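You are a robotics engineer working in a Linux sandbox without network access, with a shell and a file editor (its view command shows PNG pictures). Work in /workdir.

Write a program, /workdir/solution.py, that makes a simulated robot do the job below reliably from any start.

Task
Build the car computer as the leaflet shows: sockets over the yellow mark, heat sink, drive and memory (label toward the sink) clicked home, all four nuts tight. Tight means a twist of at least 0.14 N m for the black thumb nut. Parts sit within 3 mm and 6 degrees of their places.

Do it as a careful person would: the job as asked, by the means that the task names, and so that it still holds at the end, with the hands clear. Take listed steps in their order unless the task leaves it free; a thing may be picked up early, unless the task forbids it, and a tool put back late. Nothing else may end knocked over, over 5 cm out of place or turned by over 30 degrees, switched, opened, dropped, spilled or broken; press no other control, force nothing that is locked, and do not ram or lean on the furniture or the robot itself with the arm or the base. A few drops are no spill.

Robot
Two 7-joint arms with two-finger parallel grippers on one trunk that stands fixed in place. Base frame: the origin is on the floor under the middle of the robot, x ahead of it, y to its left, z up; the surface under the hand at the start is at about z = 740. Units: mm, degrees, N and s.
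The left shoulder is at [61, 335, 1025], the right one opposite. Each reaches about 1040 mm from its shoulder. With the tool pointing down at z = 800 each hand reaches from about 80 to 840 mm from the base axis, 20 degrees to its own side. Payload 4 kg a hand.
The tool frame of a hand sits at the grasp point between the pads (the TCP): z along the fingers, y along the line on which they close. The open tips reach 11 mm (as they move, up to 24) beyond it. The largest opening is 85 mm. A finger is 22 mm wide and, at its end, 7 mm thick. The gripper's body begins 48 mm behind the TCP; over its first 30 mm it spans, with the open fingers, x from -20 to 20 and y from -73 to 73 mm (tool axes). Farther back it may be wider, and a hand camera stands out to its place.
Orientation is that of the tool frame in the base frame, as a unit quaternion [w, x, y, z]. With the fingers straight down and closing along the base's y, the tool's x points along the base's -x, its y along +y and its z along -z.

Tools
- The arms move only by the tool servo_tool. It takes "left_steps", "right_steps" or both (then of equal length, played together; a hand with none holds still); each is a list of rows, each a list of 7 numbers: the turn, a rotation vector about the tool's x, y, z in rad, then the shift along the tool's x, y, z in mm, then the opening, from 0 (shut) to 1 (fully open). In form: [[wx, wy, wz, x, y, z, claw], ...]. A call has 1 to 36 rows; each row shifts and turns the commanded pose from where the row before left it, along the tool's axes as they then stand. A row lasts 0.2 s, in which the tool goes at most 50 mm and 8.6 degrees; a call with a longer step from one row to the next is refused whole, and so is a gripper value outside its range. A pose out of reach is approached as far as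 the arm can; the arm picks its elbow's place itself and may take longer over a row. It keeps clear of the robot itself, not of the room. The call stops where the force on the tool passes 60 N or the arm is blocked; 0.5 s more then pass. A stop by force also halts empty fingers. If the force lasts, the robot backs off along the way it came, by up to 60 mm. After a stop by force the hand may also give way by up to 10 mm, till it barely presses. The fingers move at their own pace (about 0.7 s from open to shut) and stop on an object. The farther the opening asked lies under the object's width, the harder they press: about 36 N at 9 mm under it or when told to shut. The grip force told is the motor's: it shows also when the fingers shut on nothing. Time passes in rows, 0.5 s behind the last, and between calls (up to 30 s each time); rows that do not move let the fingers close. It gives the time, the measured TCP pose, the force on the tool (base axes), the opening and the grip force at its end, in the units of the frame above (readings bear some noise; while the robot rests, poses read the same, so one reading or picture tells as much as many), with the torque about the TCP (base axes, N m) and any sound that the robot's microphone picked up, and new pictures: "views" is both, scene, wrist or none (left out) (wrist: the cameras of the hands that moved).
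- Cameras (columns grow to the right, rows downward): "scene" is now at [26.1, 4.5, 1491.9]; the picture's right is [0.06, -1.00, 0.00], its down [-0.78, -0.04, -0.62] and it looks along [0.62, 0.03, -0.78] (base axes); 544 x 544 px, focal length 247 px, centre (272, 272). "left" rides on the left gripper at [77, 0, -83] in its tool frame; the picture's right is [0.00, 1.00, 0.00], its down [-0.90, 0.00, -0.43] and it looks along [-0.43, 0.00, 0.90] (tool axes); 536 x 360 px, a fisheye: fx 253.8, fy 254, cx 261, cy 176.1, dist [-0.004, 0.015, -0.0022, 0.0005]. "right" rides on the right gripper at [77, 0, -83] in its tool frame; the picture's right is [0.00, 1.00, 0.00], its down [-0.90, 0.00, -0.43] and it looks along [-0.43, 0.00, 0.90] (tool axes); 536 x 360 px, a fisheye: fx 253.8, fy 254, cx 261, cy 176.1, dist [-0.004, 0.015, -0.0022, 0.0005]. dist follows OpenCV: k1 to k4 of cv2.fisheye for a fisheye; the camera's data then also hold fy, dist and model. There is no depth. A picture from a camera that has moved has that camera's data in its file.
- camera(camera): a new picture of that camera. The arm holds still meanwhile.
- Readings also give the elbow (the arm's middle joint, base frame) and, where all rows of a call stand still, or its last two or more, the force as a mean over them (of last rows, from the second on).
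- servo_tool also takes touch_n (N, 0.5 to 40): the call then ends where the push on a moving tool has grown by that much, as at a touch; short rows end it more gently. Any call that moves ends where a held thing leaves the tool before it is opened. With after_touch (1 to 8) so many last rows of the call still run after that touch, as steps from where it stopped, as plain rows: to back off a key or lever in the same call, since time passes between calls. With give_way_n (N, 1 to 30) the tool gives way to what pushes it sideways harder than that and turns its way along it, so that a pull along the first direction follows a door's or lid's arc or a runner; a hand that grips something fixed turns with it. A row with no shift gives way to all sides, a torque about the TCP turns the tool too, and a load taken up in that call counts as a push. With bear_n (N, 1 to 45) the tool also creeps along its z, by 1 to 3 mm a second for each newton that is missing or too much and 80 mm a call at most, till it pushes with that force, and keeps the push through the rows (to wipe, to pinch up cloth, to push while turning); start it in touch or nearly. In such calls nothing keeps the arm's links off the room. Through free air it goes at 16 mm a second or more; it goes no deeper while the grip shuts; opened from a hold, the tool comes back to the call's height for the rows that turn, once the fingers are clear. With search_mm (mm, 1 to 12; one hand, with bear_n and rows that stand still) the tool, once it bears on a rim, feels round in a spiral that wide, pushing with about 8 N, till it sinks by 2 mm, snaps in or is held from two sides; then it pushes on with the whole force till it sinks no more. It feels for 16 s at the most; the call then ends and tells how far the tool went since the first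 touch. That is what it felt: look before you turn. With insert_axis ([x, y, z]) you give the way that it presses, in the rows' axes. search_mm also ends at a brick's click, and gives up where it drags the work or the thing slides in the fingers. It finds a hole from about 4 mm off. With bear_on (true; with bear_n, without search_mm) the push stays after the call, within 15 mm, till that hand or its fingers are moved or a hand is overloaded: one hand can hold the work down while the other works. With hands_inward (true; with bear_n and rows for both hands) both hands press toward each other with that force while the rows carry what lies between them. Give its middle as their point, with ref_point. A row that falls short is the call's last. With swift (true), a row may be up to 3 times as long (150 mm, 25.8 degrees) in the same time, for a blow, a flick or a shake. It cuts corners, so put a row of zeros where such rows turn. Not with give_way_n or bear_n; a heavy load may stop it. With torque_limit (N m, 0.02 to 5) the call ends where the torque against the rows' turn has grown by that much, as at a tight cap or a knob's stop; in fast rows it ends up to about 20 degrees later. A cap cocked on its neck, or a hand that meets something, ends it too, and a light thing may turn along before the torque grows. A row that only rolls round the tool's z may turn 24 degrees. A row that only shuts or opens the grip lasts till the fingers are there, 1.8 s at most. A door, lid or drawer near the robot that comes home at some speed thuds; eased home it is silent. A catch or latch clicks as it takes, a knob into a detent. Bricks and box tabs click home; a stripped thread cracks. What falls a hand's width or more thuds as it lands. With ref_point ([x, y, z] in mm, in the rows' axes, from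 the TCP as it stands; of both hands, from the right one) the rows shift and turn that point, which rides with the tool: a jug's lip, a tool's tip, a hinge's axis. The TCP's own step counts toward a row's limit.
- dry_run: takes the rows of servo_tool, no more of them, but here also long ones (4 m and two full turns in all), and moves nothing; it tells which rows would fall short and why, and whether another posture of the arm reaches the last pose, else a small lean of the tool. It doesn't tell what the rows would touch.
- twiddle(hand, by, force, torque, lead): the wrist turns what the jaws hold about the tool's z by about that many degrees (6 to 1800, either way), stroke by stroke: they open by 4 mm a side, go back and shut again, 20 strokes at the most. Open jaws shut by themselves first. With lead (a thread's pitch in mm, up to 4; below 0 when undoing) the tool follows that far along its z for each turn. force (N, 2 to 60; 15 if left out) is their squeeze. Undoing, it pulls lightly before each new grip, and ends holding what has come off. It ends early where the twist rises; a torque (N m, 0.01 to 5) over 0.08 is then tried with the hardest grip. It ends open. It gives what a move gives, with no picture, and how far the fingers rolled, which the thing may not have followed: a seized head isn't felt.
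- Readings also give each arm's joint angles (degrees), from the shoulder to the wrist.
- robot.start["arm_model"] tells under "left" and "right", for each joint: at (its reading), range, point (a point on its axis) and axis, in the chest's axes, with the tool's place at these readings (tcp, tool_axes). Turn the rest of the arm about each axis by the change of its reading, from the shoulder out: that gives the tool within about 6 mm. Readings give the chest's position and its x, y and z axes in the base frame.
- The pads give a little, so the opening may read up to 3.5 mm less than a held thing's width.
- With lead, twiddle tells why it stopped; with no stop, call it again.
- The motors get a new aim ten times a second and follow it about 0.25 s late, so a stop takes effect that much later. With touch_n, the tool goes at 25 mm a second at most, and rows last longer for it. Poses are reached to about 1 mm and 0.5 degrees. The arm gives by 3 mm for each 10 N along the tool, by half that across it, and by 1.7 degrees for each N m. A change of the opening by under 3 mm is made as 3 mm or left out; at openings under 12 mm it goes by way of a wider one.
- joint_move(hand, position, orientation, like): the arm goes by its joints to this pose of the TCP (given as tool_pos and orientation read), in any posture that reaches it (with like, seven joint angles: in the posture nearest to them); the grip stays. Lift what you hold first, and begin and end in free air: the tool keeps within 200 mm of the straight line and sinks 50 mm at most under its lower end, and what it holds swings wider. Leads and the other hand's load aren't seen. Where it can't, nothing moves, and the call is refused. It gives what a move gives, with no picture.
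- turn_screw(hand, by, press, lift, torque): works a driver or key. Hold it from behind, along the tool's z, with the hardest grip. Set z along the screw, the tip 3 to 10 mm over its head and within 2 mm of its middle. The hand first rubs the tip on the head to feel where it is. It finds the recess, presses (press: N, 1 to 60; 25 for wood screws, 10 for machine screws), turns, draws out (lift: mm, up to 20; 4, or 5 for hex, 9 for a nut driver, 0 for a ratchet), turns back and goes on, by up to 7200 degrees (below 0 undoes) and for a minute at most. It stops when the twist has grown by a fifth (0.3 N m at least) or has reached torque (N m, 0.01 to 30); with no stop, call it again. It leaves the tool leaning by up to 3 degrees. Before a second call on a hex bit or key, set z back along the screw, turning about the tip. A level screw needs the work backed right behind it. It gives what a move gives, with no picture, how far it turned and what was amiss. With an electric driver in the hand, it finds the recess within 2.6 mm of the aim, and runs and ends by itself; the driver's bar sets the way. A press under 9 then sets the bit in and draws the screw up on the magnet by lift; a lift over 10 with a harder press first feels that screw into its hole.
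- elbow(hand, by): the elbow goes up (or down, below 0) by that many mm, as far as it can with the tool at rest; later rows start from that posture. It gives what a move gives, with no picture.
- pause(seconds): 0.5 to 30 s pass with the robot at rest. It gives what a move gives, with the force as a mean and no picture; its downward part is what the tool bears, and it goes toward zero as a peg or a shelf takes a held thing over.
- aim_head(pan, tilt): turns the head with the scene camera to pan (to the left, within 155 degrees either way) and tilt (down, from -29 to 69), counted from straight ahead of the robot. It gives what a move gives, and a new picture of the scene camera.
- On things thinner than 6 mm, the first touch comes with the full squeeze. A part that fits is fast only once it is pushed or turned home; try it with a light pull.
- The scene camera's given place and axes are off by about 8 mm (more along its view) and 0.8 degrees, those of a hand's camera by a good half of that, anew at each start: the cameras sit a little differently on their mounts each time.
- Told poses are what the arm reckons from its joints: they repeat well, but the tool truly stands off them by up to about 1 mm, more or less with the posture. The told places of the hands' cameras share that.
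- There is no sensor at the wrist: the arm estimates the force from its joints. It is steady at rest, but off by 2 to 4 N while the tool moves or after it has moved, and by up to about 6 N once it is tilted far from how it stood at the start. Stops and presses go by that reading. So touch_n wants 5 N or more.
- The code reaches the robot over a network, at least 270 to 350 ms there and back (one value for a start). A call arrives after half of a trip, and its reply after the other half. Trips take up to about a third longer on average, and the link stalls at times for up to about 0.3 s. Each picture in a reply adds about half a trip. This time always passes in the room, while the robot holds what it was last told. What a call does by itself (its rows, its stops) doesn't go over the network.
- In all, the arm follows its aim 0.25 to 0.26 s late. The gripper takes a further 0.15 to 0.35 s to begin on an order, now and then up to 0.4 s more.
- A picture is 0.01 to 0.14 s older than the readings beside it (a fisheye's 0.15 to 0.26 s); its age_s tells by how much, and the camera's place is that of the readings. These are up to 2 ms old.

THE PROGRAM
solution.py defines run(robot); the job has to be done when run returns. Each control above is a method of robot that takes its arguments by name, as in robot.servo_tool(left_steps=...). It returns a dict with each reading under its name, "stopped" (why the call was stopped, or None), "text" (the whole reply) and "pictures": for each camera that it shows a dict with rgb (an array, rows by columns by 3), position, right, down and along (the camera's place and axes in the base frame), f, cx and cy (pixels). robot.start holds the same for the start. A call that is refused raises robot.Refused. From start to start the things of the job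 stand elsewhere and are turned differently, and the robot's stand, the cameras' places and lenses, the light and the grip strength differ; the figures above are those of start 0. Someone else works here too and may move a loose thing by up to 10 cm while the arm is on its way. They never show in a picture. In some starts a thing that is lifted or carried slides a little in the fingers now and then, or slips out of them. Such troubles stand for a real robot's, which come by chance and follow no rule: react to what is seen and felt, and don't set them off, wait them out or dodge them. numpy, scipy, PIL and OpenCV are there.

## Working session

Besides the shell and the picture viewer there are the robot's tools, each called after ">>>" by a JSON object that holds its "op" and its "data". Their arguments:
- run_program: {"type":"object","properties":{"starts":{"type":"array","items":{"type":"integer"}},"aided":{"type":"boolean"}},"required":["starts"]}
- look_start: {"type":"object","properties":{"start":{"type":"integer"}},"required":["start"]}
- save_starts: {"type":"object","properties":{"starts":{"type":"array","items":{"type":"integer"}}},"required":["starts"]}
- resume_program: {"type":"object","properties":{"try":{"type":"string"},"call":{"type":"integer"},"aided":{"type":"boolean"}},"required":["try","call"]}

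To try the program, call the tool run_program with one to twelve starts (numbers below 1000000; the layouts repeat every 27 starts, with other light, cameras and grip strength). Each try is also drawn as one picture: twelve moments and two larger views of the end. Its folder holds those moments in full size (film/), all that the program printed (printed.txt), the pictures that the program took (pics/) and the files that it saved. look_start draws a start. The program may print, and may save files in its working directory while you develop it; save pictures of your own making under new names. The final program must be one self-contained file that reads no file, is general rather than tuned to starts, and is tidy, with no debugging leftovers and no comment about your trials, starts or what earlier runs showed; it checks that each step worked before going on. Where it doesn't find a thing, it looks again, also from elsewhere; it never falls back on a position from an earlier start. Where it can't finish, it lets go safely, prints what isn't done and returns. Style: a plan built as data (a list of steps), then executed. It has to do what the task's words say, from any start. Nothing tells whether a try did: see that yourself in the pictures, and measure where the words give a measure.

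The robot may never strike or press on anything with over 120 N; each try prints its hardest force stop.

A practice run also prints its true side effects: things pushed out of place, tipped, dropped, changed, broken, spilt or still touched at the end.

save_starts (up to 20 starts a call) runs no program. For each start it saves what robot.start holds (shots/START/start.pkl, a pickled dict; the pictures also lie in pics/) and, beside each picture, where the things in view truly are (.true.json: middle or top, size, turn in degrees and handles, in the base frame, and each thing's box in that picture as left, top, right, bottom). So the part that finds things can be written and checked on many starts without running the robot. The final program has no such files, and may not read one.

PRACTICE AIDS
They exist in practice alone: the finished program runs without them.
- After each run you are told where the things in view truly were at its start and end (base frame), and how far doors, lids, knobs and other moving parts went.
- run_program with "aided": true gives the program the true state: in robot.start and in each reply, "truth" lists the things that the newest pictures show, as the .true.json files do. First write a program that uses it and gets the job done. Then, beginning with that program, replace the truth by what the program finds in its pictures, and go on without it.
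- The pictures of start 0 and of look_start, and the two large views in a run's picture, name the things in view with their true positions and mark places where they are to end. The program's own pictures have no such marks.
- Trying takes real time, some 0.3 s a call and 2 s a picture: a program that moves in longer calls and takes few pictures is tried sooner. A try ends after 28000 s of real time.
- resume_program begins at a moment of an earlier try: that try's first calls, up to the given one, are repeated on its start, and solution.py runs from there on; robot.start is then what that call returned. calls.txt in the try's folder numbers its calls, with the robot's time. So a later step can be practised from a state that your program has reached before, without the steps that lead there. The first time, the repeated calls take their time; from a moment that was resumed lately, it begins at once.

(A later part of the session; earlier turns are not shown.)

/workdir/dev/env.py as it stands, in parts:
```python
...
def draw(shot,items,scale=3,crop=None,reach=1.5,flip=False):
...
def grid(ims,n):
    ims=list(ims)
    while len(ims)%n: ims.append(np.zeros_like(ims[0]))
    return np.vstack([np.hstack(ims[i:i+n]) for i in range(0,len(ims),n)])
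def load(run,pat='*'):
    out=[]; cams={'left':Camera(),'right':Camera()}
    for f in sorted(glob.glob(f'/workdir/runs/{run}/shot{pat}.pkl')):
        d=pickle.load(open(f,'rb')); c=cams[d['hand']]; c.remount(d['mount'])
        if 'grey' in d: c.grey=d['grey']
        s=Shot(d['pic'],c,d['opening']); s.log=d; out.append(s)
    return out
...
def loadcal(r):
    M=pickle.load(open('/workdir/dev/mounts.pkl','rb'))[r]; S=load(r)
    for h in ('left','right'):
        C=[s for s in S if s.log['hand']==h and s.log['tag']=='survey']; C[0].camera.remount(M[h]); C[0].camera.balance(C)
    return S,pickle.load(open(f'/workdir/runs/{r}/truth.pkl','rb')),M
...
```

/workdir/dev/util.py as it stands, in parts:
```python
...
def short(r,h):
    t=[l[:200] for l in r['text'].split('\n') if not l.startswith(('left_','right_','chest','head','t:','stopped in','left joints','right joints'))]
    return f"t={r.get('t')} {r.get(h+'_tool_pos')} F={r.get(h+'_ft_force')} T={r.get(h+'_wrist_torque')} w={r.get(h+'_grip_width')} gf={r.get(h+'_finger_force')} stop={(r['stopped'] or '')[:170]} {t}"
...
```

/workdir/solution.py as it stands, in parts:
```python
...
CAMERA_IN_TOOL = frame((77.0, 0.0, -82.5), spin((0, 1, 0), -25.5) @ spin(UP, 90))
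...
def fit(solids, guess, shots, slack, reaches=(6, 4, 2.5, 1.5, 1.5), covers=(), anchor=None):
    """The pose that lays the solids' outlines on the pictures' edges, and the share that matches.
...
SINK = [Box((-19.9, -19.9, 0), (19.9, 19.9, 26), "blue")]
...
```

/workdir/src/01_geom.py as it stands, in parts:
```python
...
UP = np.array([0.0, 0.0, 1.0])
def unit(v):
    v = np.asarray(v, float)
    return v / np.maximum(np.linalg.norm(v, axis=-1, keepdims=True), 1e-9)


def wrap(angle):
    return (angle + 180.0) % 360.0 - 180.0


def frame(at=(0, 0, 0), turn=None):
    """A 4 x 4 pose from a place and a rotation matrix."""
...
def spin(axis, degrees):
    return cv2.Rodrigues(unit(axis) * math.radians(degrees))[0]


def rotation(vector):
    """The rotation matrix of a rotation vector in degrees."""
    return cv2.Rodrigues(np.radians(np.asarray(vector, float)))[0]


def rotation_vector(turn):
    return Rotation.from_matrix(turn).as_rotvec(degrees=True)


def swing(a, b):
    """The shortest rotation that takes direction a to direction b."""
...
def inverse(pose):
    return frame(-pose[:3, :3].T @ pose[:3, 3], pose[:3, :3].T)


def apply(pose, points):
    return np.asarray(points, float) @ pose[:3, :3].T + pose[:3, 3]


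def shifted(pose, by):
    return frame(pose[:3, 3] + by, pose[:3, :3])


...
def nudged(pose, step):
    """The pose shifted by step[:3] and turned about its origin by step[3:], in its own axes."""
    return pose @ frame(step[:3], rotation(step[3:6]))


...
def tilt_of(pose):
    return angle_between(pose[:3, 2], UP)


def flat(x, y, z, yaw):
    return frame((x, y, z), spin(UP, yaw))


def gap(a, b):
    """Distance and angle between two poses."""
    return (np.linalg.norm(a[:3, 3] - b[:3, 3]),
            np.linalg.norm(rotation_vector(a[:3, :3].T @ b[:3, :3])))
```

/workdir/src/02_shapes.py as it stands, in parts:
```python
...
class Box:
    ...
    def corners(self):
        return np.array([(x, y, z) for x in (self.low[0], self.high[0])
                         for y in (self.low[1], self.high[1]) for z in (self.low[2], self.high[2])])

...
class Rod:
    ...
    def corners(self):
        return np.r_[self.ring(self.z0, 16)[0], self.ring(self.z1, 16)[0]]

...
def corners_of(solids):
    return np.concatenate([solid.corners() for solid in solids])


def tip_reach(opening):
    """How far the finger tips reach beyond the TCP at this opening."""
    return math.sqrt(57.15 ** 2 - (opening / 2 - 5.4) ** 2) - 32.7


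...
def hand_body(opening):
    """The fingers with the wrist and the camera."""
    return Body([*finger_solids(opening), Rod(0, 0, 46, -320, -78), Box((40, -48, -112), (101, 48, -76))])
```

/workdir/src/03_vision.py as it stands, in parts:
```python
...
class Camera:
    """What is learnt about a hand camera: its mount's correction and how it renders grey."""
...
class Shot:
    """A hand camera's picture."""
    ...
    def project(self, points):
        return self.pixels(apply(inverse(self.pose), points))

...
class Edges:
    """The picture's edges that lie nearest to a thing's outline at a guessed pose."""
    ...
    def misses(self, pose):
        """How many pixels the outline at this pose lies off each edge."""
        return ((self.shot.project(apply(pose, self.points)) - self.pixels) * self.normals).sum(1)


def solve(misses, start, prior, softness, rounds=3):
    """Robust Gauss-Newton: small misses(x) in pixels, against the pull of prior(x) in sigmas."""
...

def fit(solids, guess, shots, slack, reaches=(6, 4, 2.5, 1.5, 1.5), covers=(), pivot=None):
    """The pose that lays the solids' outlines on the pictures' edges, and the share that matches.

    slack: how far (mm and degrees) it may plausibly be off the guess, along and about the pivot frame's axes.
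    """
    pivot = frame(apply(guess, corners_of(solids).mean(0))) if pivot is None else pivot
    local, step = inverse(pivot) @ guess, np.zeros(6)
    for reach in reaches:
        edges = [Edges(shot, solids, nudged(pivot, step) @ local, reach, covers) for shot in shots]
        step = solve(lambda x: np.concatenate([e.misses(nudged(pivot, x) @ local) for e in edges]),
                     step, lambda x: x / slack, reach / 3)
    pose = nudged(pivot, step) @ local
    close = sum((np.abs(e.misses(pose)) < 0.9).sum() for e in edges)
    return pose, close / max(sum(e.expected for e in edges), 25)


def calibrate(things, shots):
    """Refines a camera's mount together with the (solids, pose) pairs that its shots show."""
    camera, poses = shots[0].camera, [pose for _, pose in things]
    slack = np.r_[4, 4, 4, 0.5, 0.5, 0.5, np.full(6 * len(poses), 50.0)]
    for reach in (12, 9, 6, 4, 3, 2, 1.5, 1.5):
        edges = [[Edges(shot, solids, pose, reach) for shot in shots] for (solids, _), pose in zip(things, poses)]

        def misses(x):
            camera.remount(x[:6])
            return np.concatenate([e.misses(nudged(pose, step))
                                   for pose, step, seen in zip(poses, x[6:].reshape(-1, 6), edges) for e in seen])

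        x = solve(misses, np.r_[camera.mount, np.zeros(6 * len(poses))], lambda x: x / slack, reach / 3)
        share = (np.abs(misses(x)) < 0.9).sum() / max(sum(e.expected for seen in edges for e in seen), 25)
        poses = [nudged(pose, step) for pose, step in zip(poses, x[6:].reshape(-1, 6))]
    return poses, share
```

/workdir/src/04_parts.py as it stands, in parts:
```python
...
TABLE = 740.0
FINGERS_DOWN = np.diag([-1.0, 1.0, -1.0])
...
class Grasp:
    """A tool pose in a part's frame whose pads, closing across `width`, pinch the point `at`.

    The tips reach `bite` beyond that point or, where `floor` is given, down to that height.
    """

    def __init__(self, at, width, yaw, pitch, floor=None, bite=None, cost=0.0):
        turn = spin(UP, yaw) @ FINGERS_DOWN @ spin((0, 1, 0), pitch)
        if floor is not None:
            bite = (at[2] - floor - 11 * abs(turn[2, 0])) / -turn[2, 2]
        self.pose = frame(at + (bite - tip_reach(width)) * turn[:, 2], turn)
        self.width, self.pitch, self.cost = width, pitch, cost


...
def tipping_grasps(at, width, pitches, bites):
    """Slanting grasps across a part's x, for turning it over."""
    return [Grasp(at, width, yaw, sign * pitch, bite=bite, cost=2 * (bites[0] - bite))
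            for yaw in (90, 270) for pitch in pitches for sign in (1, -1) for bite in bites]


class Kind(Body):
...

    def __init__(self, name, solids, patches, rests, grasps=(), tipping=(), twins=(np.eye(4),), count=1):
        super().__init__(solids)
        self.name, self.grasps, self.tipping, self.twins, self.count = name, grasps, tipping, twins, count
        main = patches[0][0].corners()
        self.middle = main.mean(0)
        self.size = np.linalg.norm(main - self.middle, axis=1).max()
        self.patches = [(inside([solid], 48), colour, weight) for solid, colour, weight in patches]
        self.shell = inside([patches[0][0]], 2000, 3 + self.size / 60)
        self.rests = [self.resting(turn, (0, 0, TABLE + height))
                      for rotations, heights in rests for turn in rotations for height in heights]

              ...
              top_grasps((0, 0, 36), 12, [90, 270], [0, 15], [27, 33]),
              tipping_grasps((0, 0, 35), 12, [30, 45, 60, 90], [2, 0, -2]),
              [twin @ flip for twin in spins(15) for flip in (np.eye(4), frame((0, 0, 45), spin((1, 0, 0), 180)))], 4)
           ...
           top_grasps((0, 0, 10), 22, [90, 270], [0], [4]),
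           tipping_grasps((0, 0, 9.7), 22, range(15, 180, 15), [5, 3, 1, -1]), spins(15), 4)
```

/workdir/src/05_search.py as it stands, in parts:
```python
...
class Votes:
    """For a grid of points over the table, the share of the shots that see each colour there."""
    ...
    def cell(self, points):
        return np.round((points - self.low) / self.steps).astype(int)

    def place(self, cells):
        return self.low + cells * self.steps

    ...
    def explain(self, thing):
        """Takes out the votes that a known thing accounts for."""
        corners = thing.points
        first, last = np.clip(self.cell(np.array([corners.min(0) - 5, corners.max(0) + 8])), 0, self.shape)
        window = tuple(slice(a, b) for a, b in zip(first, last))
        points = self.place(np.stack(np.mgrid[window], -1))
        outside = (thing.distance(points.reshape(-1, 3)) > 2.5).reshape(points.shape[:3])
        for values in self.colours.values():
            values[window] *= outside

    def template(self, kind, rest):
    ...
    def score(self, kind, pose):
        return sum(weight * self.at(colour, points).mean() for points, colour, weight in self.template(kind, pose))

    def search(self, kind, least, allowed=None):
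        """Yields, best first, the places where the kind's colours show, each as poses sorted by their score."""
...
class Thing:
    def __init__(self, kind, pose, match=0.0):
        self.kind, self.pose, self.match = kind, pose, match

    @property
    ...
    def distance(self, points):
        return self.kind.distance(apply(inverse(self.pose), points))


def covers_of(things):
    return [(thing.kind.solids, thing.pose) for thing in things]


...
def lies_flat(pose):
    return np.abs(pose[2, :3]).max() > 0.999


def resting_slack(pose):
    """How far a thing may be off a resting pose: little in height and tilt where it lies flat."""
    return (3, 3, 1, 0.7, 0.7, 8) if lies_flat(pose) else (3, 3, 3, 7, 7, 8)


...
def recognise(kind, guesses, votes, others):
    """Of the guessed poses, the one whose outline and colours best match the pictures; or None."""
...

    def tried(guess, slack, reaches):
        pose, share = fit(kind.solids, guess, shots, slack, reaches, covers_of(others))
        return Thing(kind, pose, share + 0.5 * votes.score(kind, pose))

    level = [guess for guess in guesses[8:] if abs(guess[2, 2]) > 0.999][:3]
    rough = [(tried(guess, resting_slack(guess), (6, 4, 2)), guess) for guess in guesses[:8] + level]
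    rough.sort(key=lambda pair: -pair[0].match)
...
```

View /workdir/v/a.png

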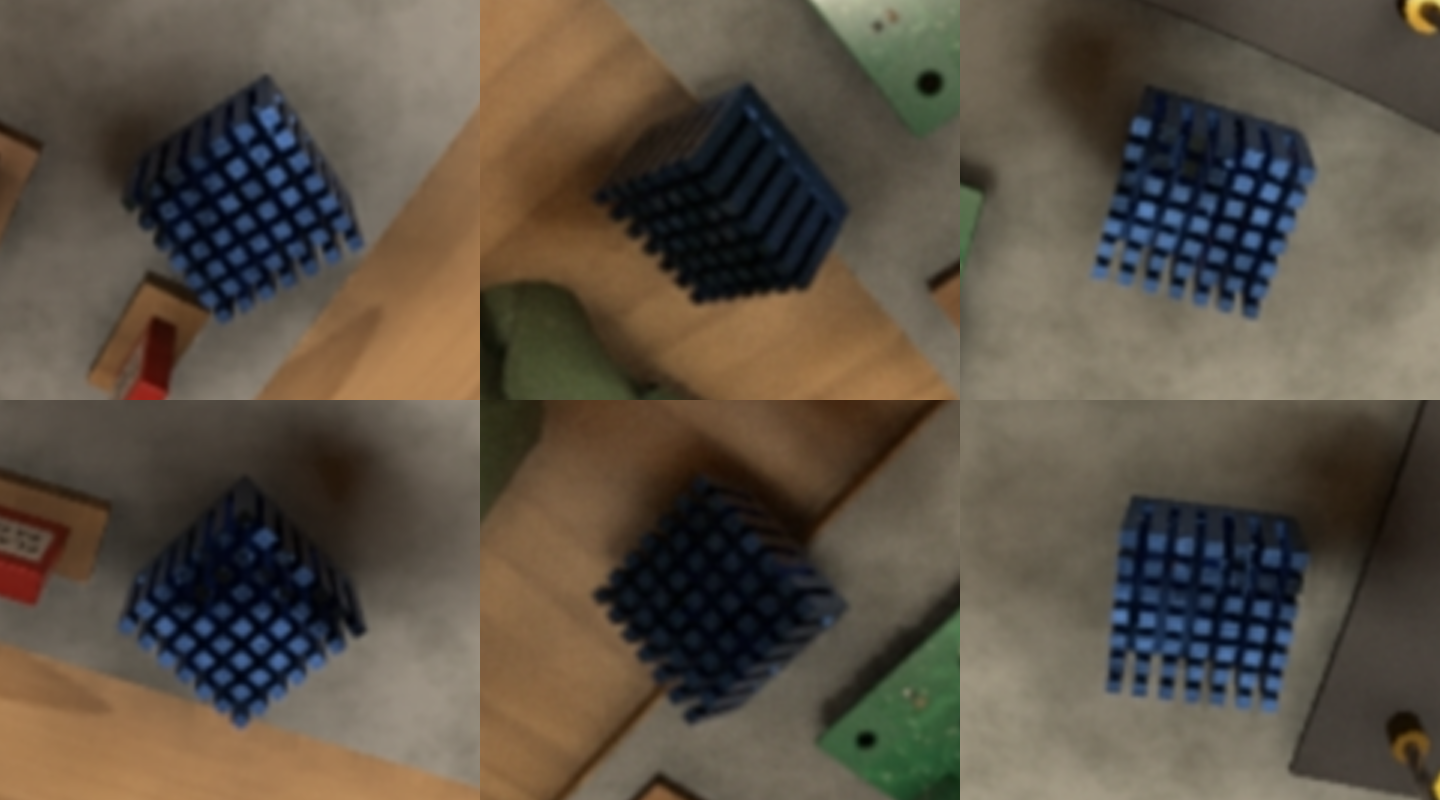

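```bash
cd /workdir; cat > src/06_arm.py <<'E'
# ---------------------------------------------------------------- arms

class Trouble(Exception):
    """Something did not go as it should."""


def tool_pose(at, yaw, lean=(0, 0, 0)):
    """Fingers down, turned by yaw (0: camera toward the robot), then leant by a rotation vector."""
    return frame(at, rotation(lean) @ spin(UP, yaw) @ FINGERS_DOWN)


def backed(tool, distance):
    return shifted(tool, -distance * tool[:3, 2])


def view_pose(target, distance, yaw, pitch, roll):
    """A tool pose from which the camera sees the target just above the fingers."""
    tool = tool_pose((0, 0, 0), yaw) @ frame(turn=spin((1, 0, 0), roll) @ spin((0, 1, 0), pitch))
    return shifted(tool, target - apply(tool @ CAMERA_IN_TOOL, distance * unit((0, -0.14, 1))))


class Arm:
    def __init__(self, robot, name, readings):
        self.robot, self.name, self.readings = robot, name, readings
        model = robot.start["arm_model"][name]
        joints = np.array(model["point"])
        self.shoulder = joints[1] + robot.start["chest position"]
        self.upper, self.fore = (np.linalg.norm(joints[i + 2] - joints[i]) for i in (1, 3))
        self.hand = np.linalg.norm(model["tcp"] - joints[5])
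        self.side = 1 if name == "left" else -1
        self.camera, self.bias = Camera(), np.zeros(3)
        self.claw, self.clicked = 85.0, False
        self.load, self.held = None, np.eye(4)

    def read(self, key):
        return np.array(self.readings[f"{self.name}_{key}"], float)

    @property
    def opening(self):
        return float(self.read("grip_width"))

    @property
    def pose(self):
        w, x, y, z = self.read("orientation")
        return frame(self.read("tool_pos") + self.bias, Rotation.from_quat([x, y, z, w]).as_matrix())

    def call(self, control, **arguments):
        try:
            reply = getattr(self.robot, control)(**arguments)
        except self.robot.Refused as refusal:
            raise Trouble(f"the robot refused a move: {refusal}") from None
        self.readings.update(reply)
        self.clicked |= any(line.startswith("heard") and ("snap" in line or "click" in line)
                            for line in reply["text"].splitlines())
        if self.load:
            self.load.pose = self.pose @ self.held
        return reply

    def wrist(self, tools):
        """Where the wrist is, seen from the shoulder, for one tool pose or an array of them."""
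        return tools[..., :3, 3] - self.hand * tools[..., :3, 2] - self.shoulder

    def spare(self, tools):
        return self.upper + self.fore - np.linalg.norm(self.wrist(tools), axis=-1)

    def bearing(self, tools):
        wrist = self.wrist(tools)
        return np.degrees(np.arctan2(wrist[..., 1], wrist[..., 0]))

    def roll(self, tools):
        """The tool's yaw, counted from the middle of the wrist's range."""
        yaw = np.arctan2(-tools[..., 1, 0] - tools[..., 0, 1], tools[..., 1, 1] - tools[..., 0, 0])
        return wrap(np.degrees(yaw) - self.bearing(tools) - 180)

    def strain(self, tools):
        """How awkward each tool pose is with the elbow up; infinite where it is out of reach."""
        wrist, spare = self.wrist(tools), np.minimum(self.spare(tools), self.spare(tools + frame(40 * UP) - np.eye(4)))
        span, bearing = np.linalg.norm(wrist, axis=-1), np.radians(self.bearing(tools))
        dip = np.arccos(wrist[..., 2] / span) + np.arccos(
            np.clip((span ** 2 + self.fore ** 2 - self.upper ** 2) / (2 * span * self.fore), -1, 1))
        forearm = np.stack([np.sin(dip) * np.cos(bearing), np.sin(dip) * np.sin(bearing), np.cos(dip)], -1)
        bend = np.degrees(np.arccos(np.clip((forearm * tools[..., :3, 2]).sum(-1), -1, 1)))
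        lean = np.degrees(np.arccos(np.clip(-tools[..., 2, 2], -1, 1)))
        roll = np.abs(self.roll(tools))
        cost = 0.03 * roll + 0.3 * lean + 0.4 * sum(np.maximum(0, excess) for excess in (
            45 - spare, roll - 110, bend - 95, 20 - bend, 380 - span))
        on_side = self.side * (self.shoulder + wrist)[..., 1] > -170
        return np.where((spare > 6) & (span > 300) & (roll < 155) & (bend < 110) & (lean < 66) & on_side, cost, np.inf)

    def within_reach(self, tool):
        """The pose, drawn toward the shoulder as far as it has to be."""
        while self.spare(tool) < 5:
            tool = shifted(tool, -2 * unit(self.wrist(tool) * (1, 1, 0)))
        return tool

    def lowest(self, tool):
        """The height of the lowest point of the hand and its load."""
        points = hand_body(round(self.claw)).points
        if self.load:
            points = np.r_[points, apply(self.held, self.load.kind.points)]
        return apply(tool, points)[:, 2].min()

    def rows(self, goals, speed, turn):
        """Straight runs through the goals that turn the way round which keeps off the wrist's stop."""
        rows, last = [], self.pose
        for goal in goals:
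            yaw0, yaw1 = (self.bearing(pose) + 180 + self.roll(pose) for pose in (last, goal))
            lean0, lean1 = (rotation_vector(swing(-UP, pose[:3, 2])) for pose in (last, goal))
            if gap(last, goal)[1] < 10:
                yaw1 = yaw0 + wrap(yaw1 - yaw0)
            start, way = last[:3, 3], goal[:3, 3] - last[:3, 3]
            angle = abs(yaw1 - yaw0) + np.linalg.norm(lean1 - lean0)
            count = max(1, math.ceil(max(np.linalg.norm(way) / speed, angle / turn)))
            for share in np.arange(1, count + 1) / count:
                pose = tool_pose(start + share * way, yaw0 + share * (yaw1 - yaw0), lean0 + share * (lean1 - lean0))
                step = inverse(last) @ pose
                rows.append([*np.radians(rotation_vector(step[:3, :3])).tolist(), *step[:3, 3].tolist(),
                             self.claw / 85])
                last = pose
            if np.linalg.norm(way) > 20:
                rows += self.still()
        return rows

    def still(self, count=1):
        return [[0.0] * 6 + [self.claw / 85]] * count

    def play(self, rows, **options):
        """Plays the rows and tells why they were stopped, if they were."""
        for first in range(0, len(rows), 36):
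            steps = {f"{self.name}_steps": rows[first:first + 36]}
            stopped = self.call("servo_tool", **steps, views="none", **options)["stopped"]
            if stopped:
                break
        if self.load and self.opening < self.load.kind.least_width:
            raise Trouble(f"the {self.load.kind.name} slipped out of the fingers")
        return stopped

    def move(self, *goals, speed=40.0, turn=8.0):
        stopped = self.play(self.rows(goals, speed, turn))
        if stopped:
            raise Trouble(f"the {self.name} arm was {stopped}")

    def settle(self, goal):
        """Moves to a nearby pose and trims away what is left of the error."""
        aim = goal
        for _ in range(4):
            self.move(aim, speed=15)
            error = goal[:3, 3] - self.pose[:3, 3]
            if np.hypot(*error[:2]) < 0.35 and abs(error[2]) < 1:
                return
            aim = shifted(goal, -0.25 * error)
        if np.linalg.norm(error) > 3:
            raise Trouble(f"the {self.name} arm fell short")

    def feel(self, goal, speed, force=9):
        """Goes toward the goal till it is there or something holds it up; tells how far it is left short."""
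        way = unit(goal[:3, 3] - self.pose[:3, 3])
        left = np.inf
        for _ in range(6):
            stopped = self.play(self.rows([goal], speed, 3), touch_n=force)
            left, before = (goal[:3, 3] - self.pose[:3, 3]) @ way, left
            if not stopped or before - left < 1 or left < 1:
                break
        return left

    def press(self, force, rows=5, **options):
        """Bears straight down with this force."""
        self.play(self.still(rows), bear_n=force, insert_axis=(-self.pose[2, :3]).tolist(), **options)

    def grip(self, opening):
        self.claw = float(min(opening, 85))
        self.play(self.still())
        return self.opening

    def look(self):
        shot = Shot(self.call("camera", camera=self.name)["pictures"][self.name], self.camera, self.opening)
        self.bias = shot.tool[:3, 3] - self.read("tool_pos")
        if self.load:
            self.load.pose = shot.tool @ self.held
        return shot


E
python3 - <<'E'
import re
p='/workdir/src/04_parts.py'; s=open(p).read()
s=s.replace('''    The tips reach `bite` beyond that point or, where `floor` is given, down to that height.
    """

    def __init__(self, at, width, yaw, pitch, floor=None, bite=None, cost=0.0):''','''    The tips reach `bite` beyond that point or, where `floor` is given, down to that height.
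    """

    def __init__(self, at, width, yaw, pitch, floor=None, bite=None, aside=0.0, cost=0.0):''')
s=s.replace('''        self.pose = frame(at + (bite - tip_reach(width)) * turn[:, 2], turn)
        self.width, self.pitch, self.cost = width, pitch, cost''','''        self.pose = frame(at + turn @ (aside, 0, bite - tip_reach(width)), turn)
        self.pinch = frame(at, turn)
        self.width, self.cost = width, cost''')
s=s.replace('''    return [Grasp(at, width, yaw, sign * pitch, bite=bite, cost=2 * (bites[0] - bite))
            for yaw in (90, 270) for pitch in pitches for sign in (1, -1) for bite in bites]''','''    return [Grasp(at, width, 90, sign * pitch, bite=bite, aside=aside, cost=4 * (bites[0] - bite) + abs(aside))
            for pitch in pitches for sign in (1, -1) for bite in bites for aside in (0, 3, -3)]''')
s=s.replace('''        self.name, self.grasps, self.tipping, self.twins, self.count = name, grasps, tipping, twins, count
''','''        self.name, self.grasps, self.tipping, self.twins, self.count = name, grasps, tipping, np.array(twins), count
        self.least_width = 0.4 * grasps[0].width if grasps else 0
''')
s=s.replace("def __init__(self, name, solids, patches, rests, grasps=(), tipping=(), twins=(np.eye(4),), count=1):","def __init__(self, name, solids, patches, rests, grasps=(), tipping=(), twins=(np.eye(4),), count=1):")
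s=s.replace("tipping_grasps((0, 0, 35), 12, [30, 45, 60, 90], [2, 0, -2])","tipping_grasps((0, 0, 35), 12, [30, 45, 60, 75, 90], [4, 2, 1, 0, -1])")
s=s.replace("tipping_grasps((0, 0, 9.7), 22, range(15, 180, 15), [5, 3, 1, -1])","tipping_grasps((0, 0, 9.7), 22, range(15, 180, 15), [6, 4, 3, 2, 1])")
open(p,'w').write(s)
p='/workdir/src/05_search.py'; s=open(p).read()
s=s.replace('''        self.kind, self.pose, self.match = kind, pose, match
''','''        self.kind, self.pose, self.match, self.fitted = kind, pose, match, False
''')
s=s.replace('''        pose, share = fit(kind.solids, guess, shots, slack, reaches, covers_of(others))
        return Thing(kind, pose, share + 0.5 * votes.score(kind, pose))
''','''        pose, share = fit(kind.solids, guess, shots, slack, reaches, covers_of(others))
        points = apply(pose, kind.points)
        sunk = max([TABLE - points[:, 2].min(), *(-other.distance(points).min() for other in others)])
        return Thing(kind, pose, share + 0.5 * votes.score(kind, pose) - 0.05 * np.clip(sunk - 2, 0, 4))
''')
open(p,'w').write(s)
E
python3 dev/t.py 2>&1 | grep -E "start|sink|base"
```

```text
011_start1
   base plate 1.6 1.16[2,-0,-2]
   heat sink 0.3 1.19[0,-1,-3]
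   close heat sink 0.3 0.80[-0,0,-5 y3]
011_start2
   base plate 1.7 1.06[1,1,-2]
   heat sink 0.4 1.11[0,0,-2 T37/36]
   close heat sink 0.3 0.91[-1,-1,-2 T26/36 y-6]
011_start20
   base plate 1.6 0.85[2,-0,-4 T5/8]
   heat sink 0.7 1.12[-1,0,-1 T2/0] 0.43(454,180)
   close heat sink 0.3 1.31[-1,-1,-1]
011_start3
   base plate 1.6 1.37[-0,-0,-0]
   heat sink 0.4 1.36[-1,-0,-0 T20/20]
   close heat sink 0.3 1.21[-1,-0,0 T18/20]
011_start4
   base plate 1.6 1.20[0,-1,-1]
   heat sink 0.8 0.81[-2,-0,-8] 0.44(632,60)
   close heat sink 0.4 1.33[0,-0,1]
011_start8
   base plate 1.6 1.07[1,2,-2]
   heat sink 0.4 1.21[0,1,-1]
   close heat sink 0.3 1.10[0,1,-0]
```

```bash
cd /workdir; cat > /tmp/a.py <<'E'
exec(open('/workdir/dev/env.py').read())
ims=[]
for r in ('011_start1','011_start2','011_start4'):
    S,T,M=loadcal(r); t=[t for t in T if 'sink' in t['name']][0]; print(t)
    C=[s for s in S if s.log['tag']=='blue heat sink']
    g=flat(*t['centre'][:2],t['foot_top_z'][0],t['yaw'])
    if t['tilt']:
        V=Votes([s for s in S if s.log['tag']=='survey'],np.array(t['centre'][:2])-50,np.array(t['centre'][:2])+50); g=recognise(SINK,next(V.search(SINK,.2)),V,[]).pose
    p,q=fit(SINK.solids,g,C,resting_slack(g),(3,2,1.5,1.5)); print(p[:3,3]-g[:3,3],tilt_of(p),q)
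    for s in C:
        im=draw(s,[(SINK.solids,g)],5)
        e=Edges(s,SINK.solids,g,3)
        for px in e.pixels: cv2.circle(im,tuple(((px+.5)*5-.5).round().astype(int).tolist()),2,(0,0,255),-1)
        c=s.project(np.array([t['centre']],float))[0]*5
        ims.append(cv2.getRectSubPix(im,(500,480),(float(c[0]),float(c[1]))))
cv2.imwrite('/workdir/v/a.png',grid([ims[i] for i in (0,2,4,1,3,5)],3))
E
python3 /tmp/a.py
```

```text
{'name': 'blue heat sink', 'centre': [627.0, 126.0, 765.0], 'size': [40.0, 40.0, 26.0], 'yaw': 154.0, 'tilt': 0, 'foot_top_z': [752.0, 778.0]}
[-0.73147645 -0.55213295 -0.84124501] 0.48812185055644963 0.8578431372549019
{'name': 'blue heat sink', 'centre': [646.0, 326.0, 762.0], 'size': [40.0, 40.0, 26.0], 'yaw': -3.0, 'tilt': 36, 'foot_top_z': [740.0, 784.0]}
[-1.21060683  0.47523856 -0.5598209 ] 23.17969775893994 0.5049019607843137
{'name': 'blue heat sink', 'centre': [633.0, 34.0, 765.0], 'size': [40.0, 40.0, 26.0], 'yaw': 4.0, 'tilt': 0, 'foot_top_z': [752.0, 778.0]}
[ 0.18929874 -0.29940129  0.75850146] 0.4374436742513421 0.9509803921568627
```

View /workdir/v/a.png

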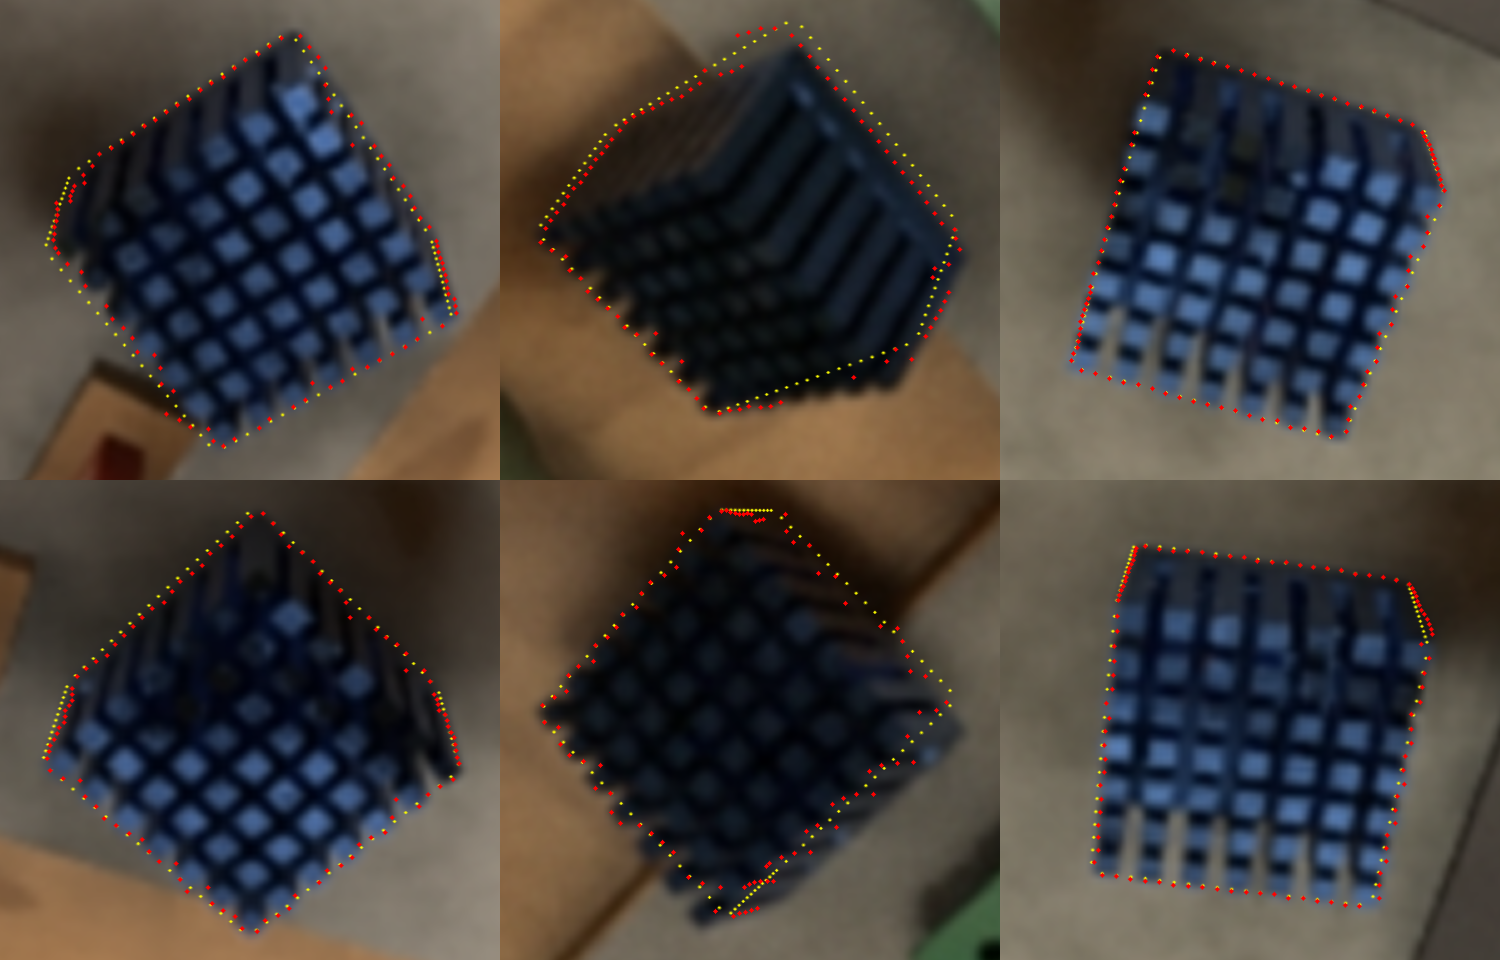

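```bash
cd /workdir; python3 - <<'E'
p='/workdir/src/03_vision.py'; s=open(p).read()
a=s.index('def fit('); b=s.index('def calibrate(')
s=s[:a]+'''def fit(solids, guess, shots, slack, reaches=(6, 4, 2.5, 1.5, 1.5), covers=(), pivot=None, step=np.zeros(6)):
    """The pose that lays the solids' outlines on the pictures' edges, and the share that matches.

    slack: how far (mm and degrees) it may plausibly be off the guess, along and about the pivot frame's axes.
    """
    pivot = frame(apply(guess, corners_of(solids).mean(0))) if pivot is None else pivot
    local = inverse(pivot) @ guess
    for reach in reaches:
        edges = [Edges(shot, solids, nudged(pivot, step) @ local, reach, covers) for shot in shots]
        step = solve(lambda x: np.concatenate([e.misses(nudged(pivot, x) @ local) for e in edges]),
                     step, lambda x: x / slack, reach / 3)
    pose = nudged(pivot, step) @ local
    close = sum((np.abs(e.misses(pose)) < 0.9).sum() for e in edges)
    return pose, close / max(sum(e.expected for e in edges), 25)


def fit_widely(solids, guess, shots, slack, covers=(), pivot=None, good=0.9):
    """As fit, but while the match is not good it starts afresh from other poses within the slack."""
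    best = fit(solids, guess, shots, slack, (4, 2.5, 1.5, 1.5), covers, pivot)
    for step in np.random.default_rng(2).normal(0, 0.8, (16, 6)) * slack:
        if best[1] >= good:
            break
        other = fit(solids, guess, shots, slack, (4, 2.5, 1.5, 1.5), covers, pivot, step)
        if other[1] > best[1] + 0.03:
            best = other
    return best


'''+s[b:]
open(p,'w').write(s)
p='/workdir/src/05_search.py'; s=open(p).read()
a=s.index('    def tried(guess')
s=s[:a]+'''    def judged(pose, share):
        points = apply(pose, kind.points)
        sunk = max([TABLE - points[:, 2].min(), *(-other.distance(points).min() for other in others)])
        return Thing(kind, pose, share + 0.5 * votes.score(kind, pose) - 0.05 * np.clip(sunk - 2, 0, 4))

    covers, level = covers_of(others), [guess for guess in guesses[8:] if abs(guess[2, 2]) > 0.999][:3]
    rough = [(judged(*fit(kind.solids, guess, shots, resting_slack(guess), (6, 4, 2), covers)), resting_slack(guess))
             for guess in guesses[:8] + level]
    rough.sort(key=lambda pair: -pair[0].match)
    good = 0.85 if kind.size < 45 and rough[0][0].match > 0.5 else 0
    return max((judged(*fit_widely(kind.solids, thing.pose, shots, slack, covers, good=good))
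                for thing, slack in rough[:3]), key=lambda thing: thing.match)


'''
open(p,'w').write(s)
E
python3 dev/t.py 2>&1
```

```text
011_start1
   work board 0.8 1.05(727,-63)
   base plate 1.7 1.17[2,-0,-2]
   main board 0.9 1.16[-1,-1,-0]
   heat sink 0.3 1.20[0,-1,-3]
   top plate 3.2 1.12[1,-2,-1] 0.37(353,484)
   flash drive 2.4 0.92[0,-1,-2] 0.40(790,99)
   memory card 2.0 1.17[-0,-1,-2]
   spacer 6.4 1.24[-0,-0,2] 1.19[-0,-1,0] 1.13[1,-1,0] 0.99[1,-1,0] 0.86(698,-130)
   thumb nut 4.4 1.16[0,-2,-1] 1.16[1,-1,0] 1.14[1,-1,0] 0.88[1,-1,-2 T0/180] 0.50(351,469)
   close heat sink 1.0 1.14[-1,-0,-1]
   close flash drive 0.3 1.17[-0,-1,-1]
   close memory card 0.3 1.43[-1,-1,-2]
   close spacer 2.8 1.31[1,-0,-0] 1.30[1,-0,1] 1.31[1,-1,-0] 1.34[1,-0,-0]
   close thumb nut 1.7 1.13[1,-0,-0] 1.37[1,-1,-1] 1.29[1,-0,-0] 1.19[1,-1,0 T180/180]
011_start2
   work board 0.7 1.18[1,-1,-2]
   base plate 1.4 1.06[1,1,-2]
   main board 1.0 1.25[1,1,-1]
   heat sink 1.0 1.21[0,0,-1 T37/36]
   top plate 2.9 1.11[1,-1,-2] 0.21(555,79)
   flash drive 1.6 0.75[-1,1,1 y2]
   memory card 3.3 1.09[0,1,-0] 0.56(702,-259)
   spacer 5.4 1.13[0,-1,0] 1.03[-0,-0,0] 0.88[-0,-0,-0] 0.73[1,1,0] 0.48(316,-511)
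   thumb nut 3.6 1.31[1,0,-0] 1.18[1,0,-0] 1.18[1,0,-0] 1.03[0,-1,0] 0.50(485,464)
   close heat sink 0.9 1.17[-0,0,-1 T36/36]
   close flash drive 0.3 1.21[-0,1,-0]
   close memory card 0.7 1.35[-1,-0,-1]
   close spacer 2.4 1.29[0,-1,-1] 1.26[-0,-1,-2] 1.33[1,-0,0] 1.20[1,-0,-1]
   close thumb nut 2.1 1.40[0,-1,-1 T2/0] 1.28[1,-0,-1] 1.42[0,-0,-1] 1.26[0,-1,-1]
011_start20
   work board 0.7 1.16[-1,-1,-3]
   base plate 1.5 0.88[1,-0,-3 T6/8]
   main board 1.2 1.28[-0,-0,-1]
   heat sink 1.7 1.15[-1,0,-1] 0.46(454,180)
   top plate 1.8 1.23[1,1,-2] 0.36(429,78)
   flash drive 1.7 0.88[-1,-1,-1]
   memory card 2.2 1.11[-1,-0,-1] 0.47(493,-284)
   spacer 5.7 1.23[1,-1,0] 1.15[-0,1,2] 1.12[0,0,-0] 1.00[1,0,-0] 0.87(403,31)
   thumb nut 3.4 1.34[0,-0,-0] 1.31[2,-0,-1 T4/0] 1.21[0,0,-0] 1.15[2,-1,-1 T92/90] 0.37(400,92)
   close heat sink 0.3 1.31[-1,-1,-1]
   close flash drive 0.6 1.14[-1,-1,-1]
   close memory card 0.3 1.45[-1,-0,-2]
   close spacer 2.4 1.17[1,0,0] 1.20[0,0,-0] 1.30[-0,0,-1] 1.24[1,-0,-0]
   close thumb nut 1.7 1.39[0,0,-1] 1.21[1,0,-0] 1.35[0,0,-2] 1.26[1,-0,-2 T88/90]
011_start3
   work board 0.7 1.27[0,-1,-1]
   base plate 1.4 1.37[-0,-0,-0]
   main board 1.1 1.29[0,0,-1]
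   heat sink 0.3 1.36[-1,-0,-0 T19/20]
   top plate 1.6 1.20[1,-1,-2] 0.20(582,-289)
   flash drive 1.6 0.85[-1,-1,-1]
   memory card 1.8 1.17[-1,-0,0]
   spacer 4.8 1.22[1,0,0] 1.20[-1,-1,-0] 1.05[3,-0,1 T88/90] 1.00[-1,-1,0] 0.47(526,35)
   thumb nut 2.7 1.32[1,0,1 T3/0] 1.31[1,-0,0] 1.15[1,0,0 T8/0] 1.12[1,-1,1 T2/0] 0.46(487,468)
   close heat sink 1.1 1.22[-1,-0,0 T18/20]
   close flash drive 0.3 1.13[-1,-0,-1]
   close memory card 0.6 1.42[-1,-0,-1]
   close spacer 2.4 1.28[1,-0,0] 1.32[1,0,1] 1.41[0,-0,-0 T89/90] 1.35[0,-0,-0]
   close thumb nut 0.8 1.33[0,-0,-0] 1.37[1,-0,0] 1.23[1,-0,0] 1.11[0,-0,-0]
011_start4
   work board 0.7 1.10[0,0,-2]
   base plate 1.4 1.20[0,-1,-1]
   main board 1.0 1.22[-0,-1,0]
   heat sink 2.1 0.83[-2,-0,-8] 0.43(632,60)
   top plate 3.0 1.07[1,-1,-1] 0.44(729,-312)
   flash drive 2.0 0.95[0,-1,1] 0.46(737,83)
   memory card 2.1 0.93[-0,1,-1] 0.35(736,-255)
   spacer 6.2 1.02(587,-73) 1.01[1,-1,1] 0.95[2,-2,1] 0.93[1,-0,0] 0.82[2,-1,0]
   thumb nut 3.7 1.25[1,-1,0 T6/0] 1.21[1,0,0 T4/0] 1.07[1,-1,-0] 1.03[2,0,-0 T40/38] 0.37(590,-147)
   close heat sink 0.6 1.33[0,-0,1]
   close flash drive 0.3 1.12[1,-1,-0]
   close memory card 0.6 1.45[0,-0,-1]
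   close spacer 2.3 0.71(588,-74) 1.33[1,0,-0] 1.16[1,-0,-1] 1.29[0,-0,-1]
   close thumb nut 2.2 1.42[1,-0,-0] 1.40[1,-0,-0] 1.21[0,-0,-0] 0.80[-0,-4,-3 T0/38]
011_start8
   work board 0.7 1.14[-0,0,-2]
   base plate 1.4 1.02[0,2,-3]
   main board 1.1 1.18[1,2,-2]
   heat sink 1.3 1.22[1,1,-1]
   top plate 2.9 0.92[0,1,-2] 0.29(547,78)
   flash drive 1.9 0.93[0,2,-1] 0.42(512,289)
   memory card 3.3 1.07[0,2,0] 0.59(687,-253)
   spacer 5.7 0.93[0,-1,-1] 0.91[-0,1,-1] 0.86[-0,1,0] 0.75[-1,-2,0] 0.48(302,-510)
   thumb nut 4.9 1.18[0,-0,-1] 0.99[-1,-1,0] 0.98[0,-1,-0 T90/90] 0.90[-1,-0,-0] 0.47(488,470)
   close heat sink 1.0 1.11[0,1,-0]
   close flash drive 0.3 1.20[0,2,-0]
   close memory card 0.3 1.37[-0,2,-2]
   close spacer 2.7 1.30[-1,1,0] 1.32[-1,0,0] 1.29[-1,1,-0] 1.30[-1,0,-1]
   close thumb nut 2.7 1.30[-1,0,-0] 1.29[-0,-0,-0 T4/0] 1.24[-0,-0,-0 T87/90] 1.35[-1,0,-1]
```

```bash
cd /workdir; python3 - <<'E'
p='/workdir/src/05_search.py'; s=open(p).read()
a=s.index('    covers, level = covers_of(others)')
s=s[:a]+'''    covers, level = covers_of(others), [guess for guess in guesses[8:] if abs(guess[2, 2]) > 0.999][:4]
    trials = [(Thing(kind, guess), resting_slack(guess)) for guess in guesses[:10] + level]
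    for reaches, keep in (((6, 4, 2), 4), ((3, 2, 1.5), 1)):
        trials = [(judged(*fit(kind.solids, thing.pose, shots, slack, reaches, covers)), slack)
                  for thing, slack in trials]
        trials = sorted(trials, key=lambda trial: -trial[0].match)[:keep]
    best, slack = trials[0]
    if kind.size < 45 and best.match > 0.5:
        other = judged(*fit_widely(kind.solids, best.pose, shots, slack, covers, good=0.85))
        best = other if other.match > best.match else best
    return best


'''
s=s.replace("return (3, 3, 1, 0.7, 0.7, 8) if lies_flat(pose) else (3, 3, 3, 7, 7, 8)","return (3, 3, 0.3, 0.3, 0.3, 8) if lies_flat(pose) else (3, 3, 3, 7, 7, 8)")
s=s.replace('''        first, last = np.clip(self.cell(np.array([corners.min(0) - 5, corners.max(0) + 8])), 0, self.shape)
        window = tuple(slice(a, b) for a, b in zip(first, last))
        points = self.place(np.stack(np.mgrid[window], -1))
        outside = (thing.distance(points.reshape(-1, 3)) > 2.5).reshape(points.shape[:3])
        for values in self.colours.values():
            values[window] *= outside
''','''        first, last = np.clip(self.cell(np.array([corners.min(0) - 12, corners.max(0) + 15])), 0, self.shape)
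        window = tuple(slice(a, b) for a, b in zip(first, last))
        points = apply(inverse(thing.pose), self.place(np.stack(np.mgrid[window], -1)))
        shape, points = points.shape[:3], points.reshape(-1, 3)
        outside = (thing.kind.distance(points) > 2.5).reshape(shape)
        for values in self.colours.values():
            values[window] *= outside
        for solid, colour, _ in thing.kind.marks:
            self.colours[colour][window] *= (solid.distance(points) > 10).reshape(shape)
''')
open(p,'w').write(s)
p='/workdir/src/04_parts.py'; s=open(p).read()
s=s.replace('''        self.patches = [(inside''','''        self.marks = patches[1:]
        self.patches = [(inside''')
open(p,'w').write(s)
E
python3 dev/t.py 2>&1 | grep -vE "main board|top plate|card|drive"
```

```text
011_start1
   work board 0.8 1.05(727,-63)
   base plate 1.7 1.16[2,-0,-2]
   heat sink 0.4 1.20[-0,-1,-1]
   spacer 2.2 1.23[-0,-0,1] 1.20[-0,-1,0] 1.15[1,-1,0] 1.01[1,-1,0]
   thumb nut 2.3 1.15[1,-0,-0 T7/0] 1.15[0,-3,-1] 1.14[1,-1,0] 0.87[1,-1,1 T180/180] 0.62(351,469)
   close heat sink 0.5 1.20[-1,-1,-1]
   close spacer 1.0 1.31[1,-0,-0] 1.32[1,-0,1] 1.31[1,-1,-0] 1.36[1,-0,-0]
   close thumb nut 1.0 1.38[1,-1,-1] 1.15[1,-0,0] 1.30[1,-0,-0] 1.20[1,-1,0 T180/180]
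011_start2
   work board 0.8 1.19[1,-1,-2]
   base plate 1.6 1.07[1,1,-2]
   heat sink 0.4 1.20[0,0,-1 T37/36]
   spacer 2.6 1.12[0,-1,0] 1.02[-0,-0,0] 0.88[-0,0,0] 0.73[1,1,1] 0.49(316,-511)
   thumb nut 2.2 1.31[1,0,-0 T3/0] 1.17[1,0,-0] 1.15[2,1,-0 T9/0] 1.03[0,-1,0] 0.49(485,465)
   close heat sink 0.3 1.22[-0,0,-1 T36/36]
   close spacer 1.1 1.28[0,-1,-0] 1.28[-0,-1,-2] 1.33[1,-0,0] 1.20[1,-0,-0]
   close thumb nut 1.0 1.39[1,-1,-1] 1.28[1,0,-0] 1.42[1,-0,-0] 0.28(536,-46)
011_start20
   work board 0.8 1.15[-1,-1,-3]
   base plate 1.7 0.93[4,-1,-1 T3/8]
   heat sink 1.1 1.19[-1,-0,-0] 0.44(452,181)
   spacer 2.1 1.26[1,-0,0] 1.16[-0,1,1] 1.11[0,0,0] 0.98[1,0,0] 0.33(300,-517)
   thumb nut 2.2 1.34[0,-1,-0] 1.33[2,-0,-0 T4/0] 1.23[0,0,-0] 1.10[1,-1,-2 T86/90] 0.39(488,471)
   close heat sink 0.3 1.31[-1,-1,-1]
   close spacer 1.0 1.17[1,0,0] 1.19[0,0,-0] 1.30[0,0,-1] 1.24[1,-0,0]
   close thumb nut 1.1 1.39[0,0,-1] 1.21[1,0,-0] 1.34[0,0,-1] 1.19[1,-1,-2 T86/90]
011_start3
   work board 0.8 1.27[0,-1,-1]
   base plate 1.6 1.37[-0,-0,-0]
   heat sink 0.4 1.37[-1,-0,-0 T19/20]
   spacer 2.6 1.21[1,0,0] 1.19[-1,-1,-0] 1.05[4,-0,1 T88/90] 1.01[-1,-1,0] 0.71(460,32)
   thumb nut 2.1 1.31[1,-0,1] 1.31[1,-0,0] 1.16[1,-0,0] 1.09[0,-1,1] 0.46(487,468)
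   close heat sink 0.6 1.22[-1,-0,0 T18/20]
   close spacer 1.0 1.27[1,-0,0] 1.28[1,0,1] 1.41[0,-0,-0 T89/90] 1.33[0,-0,-0]
   close thumb nut 1.0 1.33[0,0,-0] 1.39[1,-0,1] 1.25[1,0,0] 1.12[0,0,-0 T2/0]
011_start4
   work board 0.8 1.10[0,0,-2]
   base plate 1.6 1.20[0,-1,-1]
   heat sink 1.3 1.12[-0,0,-0] 0.44(631,60)
   spacer 2.6 1.03[1,-1,1] 0.94[2,-2,1] 0.92[1,-0,0] 0.84[2,-1,1]
   thumb nut 2.4 1.24[1,-1,0 T6/0] 1.21[1,0,0 T4/0] 1.04[1,-1,0] 1.01[2,-0,-1 T37/38] 0.36(590,-148)
   close heat sink 0.4 1.33[0,-0,1]
   close spacer 0.9 1.34[1,0,-0] 1.15[1,-0,-0] 1.30[0,-1,-0] 1.34[0,0,-0]
   close thumb nut 1.0 1.42[1,0,-0] 1.40[1,-0,-0] 1.23[1,-0,-0] 1.24[1,-0,-0 T41/38]
011_start8
   work board 0.8 1.14[-0,0,-2]
   base plate 1.6 1.11[1,2,-1]
   heat sink 0.8 1.21[0,1,-1]
   spacer 3.0 0.93[0,-1,0] 0.91[-0,1,-0] 0.85[-0,1,0] 0.75[-1,-2,0] 0.46(302,-510)
   thumb nut 2.9 1.19[0,-0,-1 T4/0] 1.01[-1,-1,0] 0.96[1,-1,0 T90/90] 0.90[-1,-0,-0] 0.48(488,470)
   close heat sink 0.6 1.12[0,1,-0]
   close spacer 1.1 1.30[-1,1,0] 1.32[-1,1,0] 1.30[-1,1,-0] 1.30[-1,0,-1]
   close thumb nut 1.1 1.28[-0,0,0] 1.33[-0,0,0] 1.19[-0,-0,-0 T89/90] 1.35[-1,0,-0]
```

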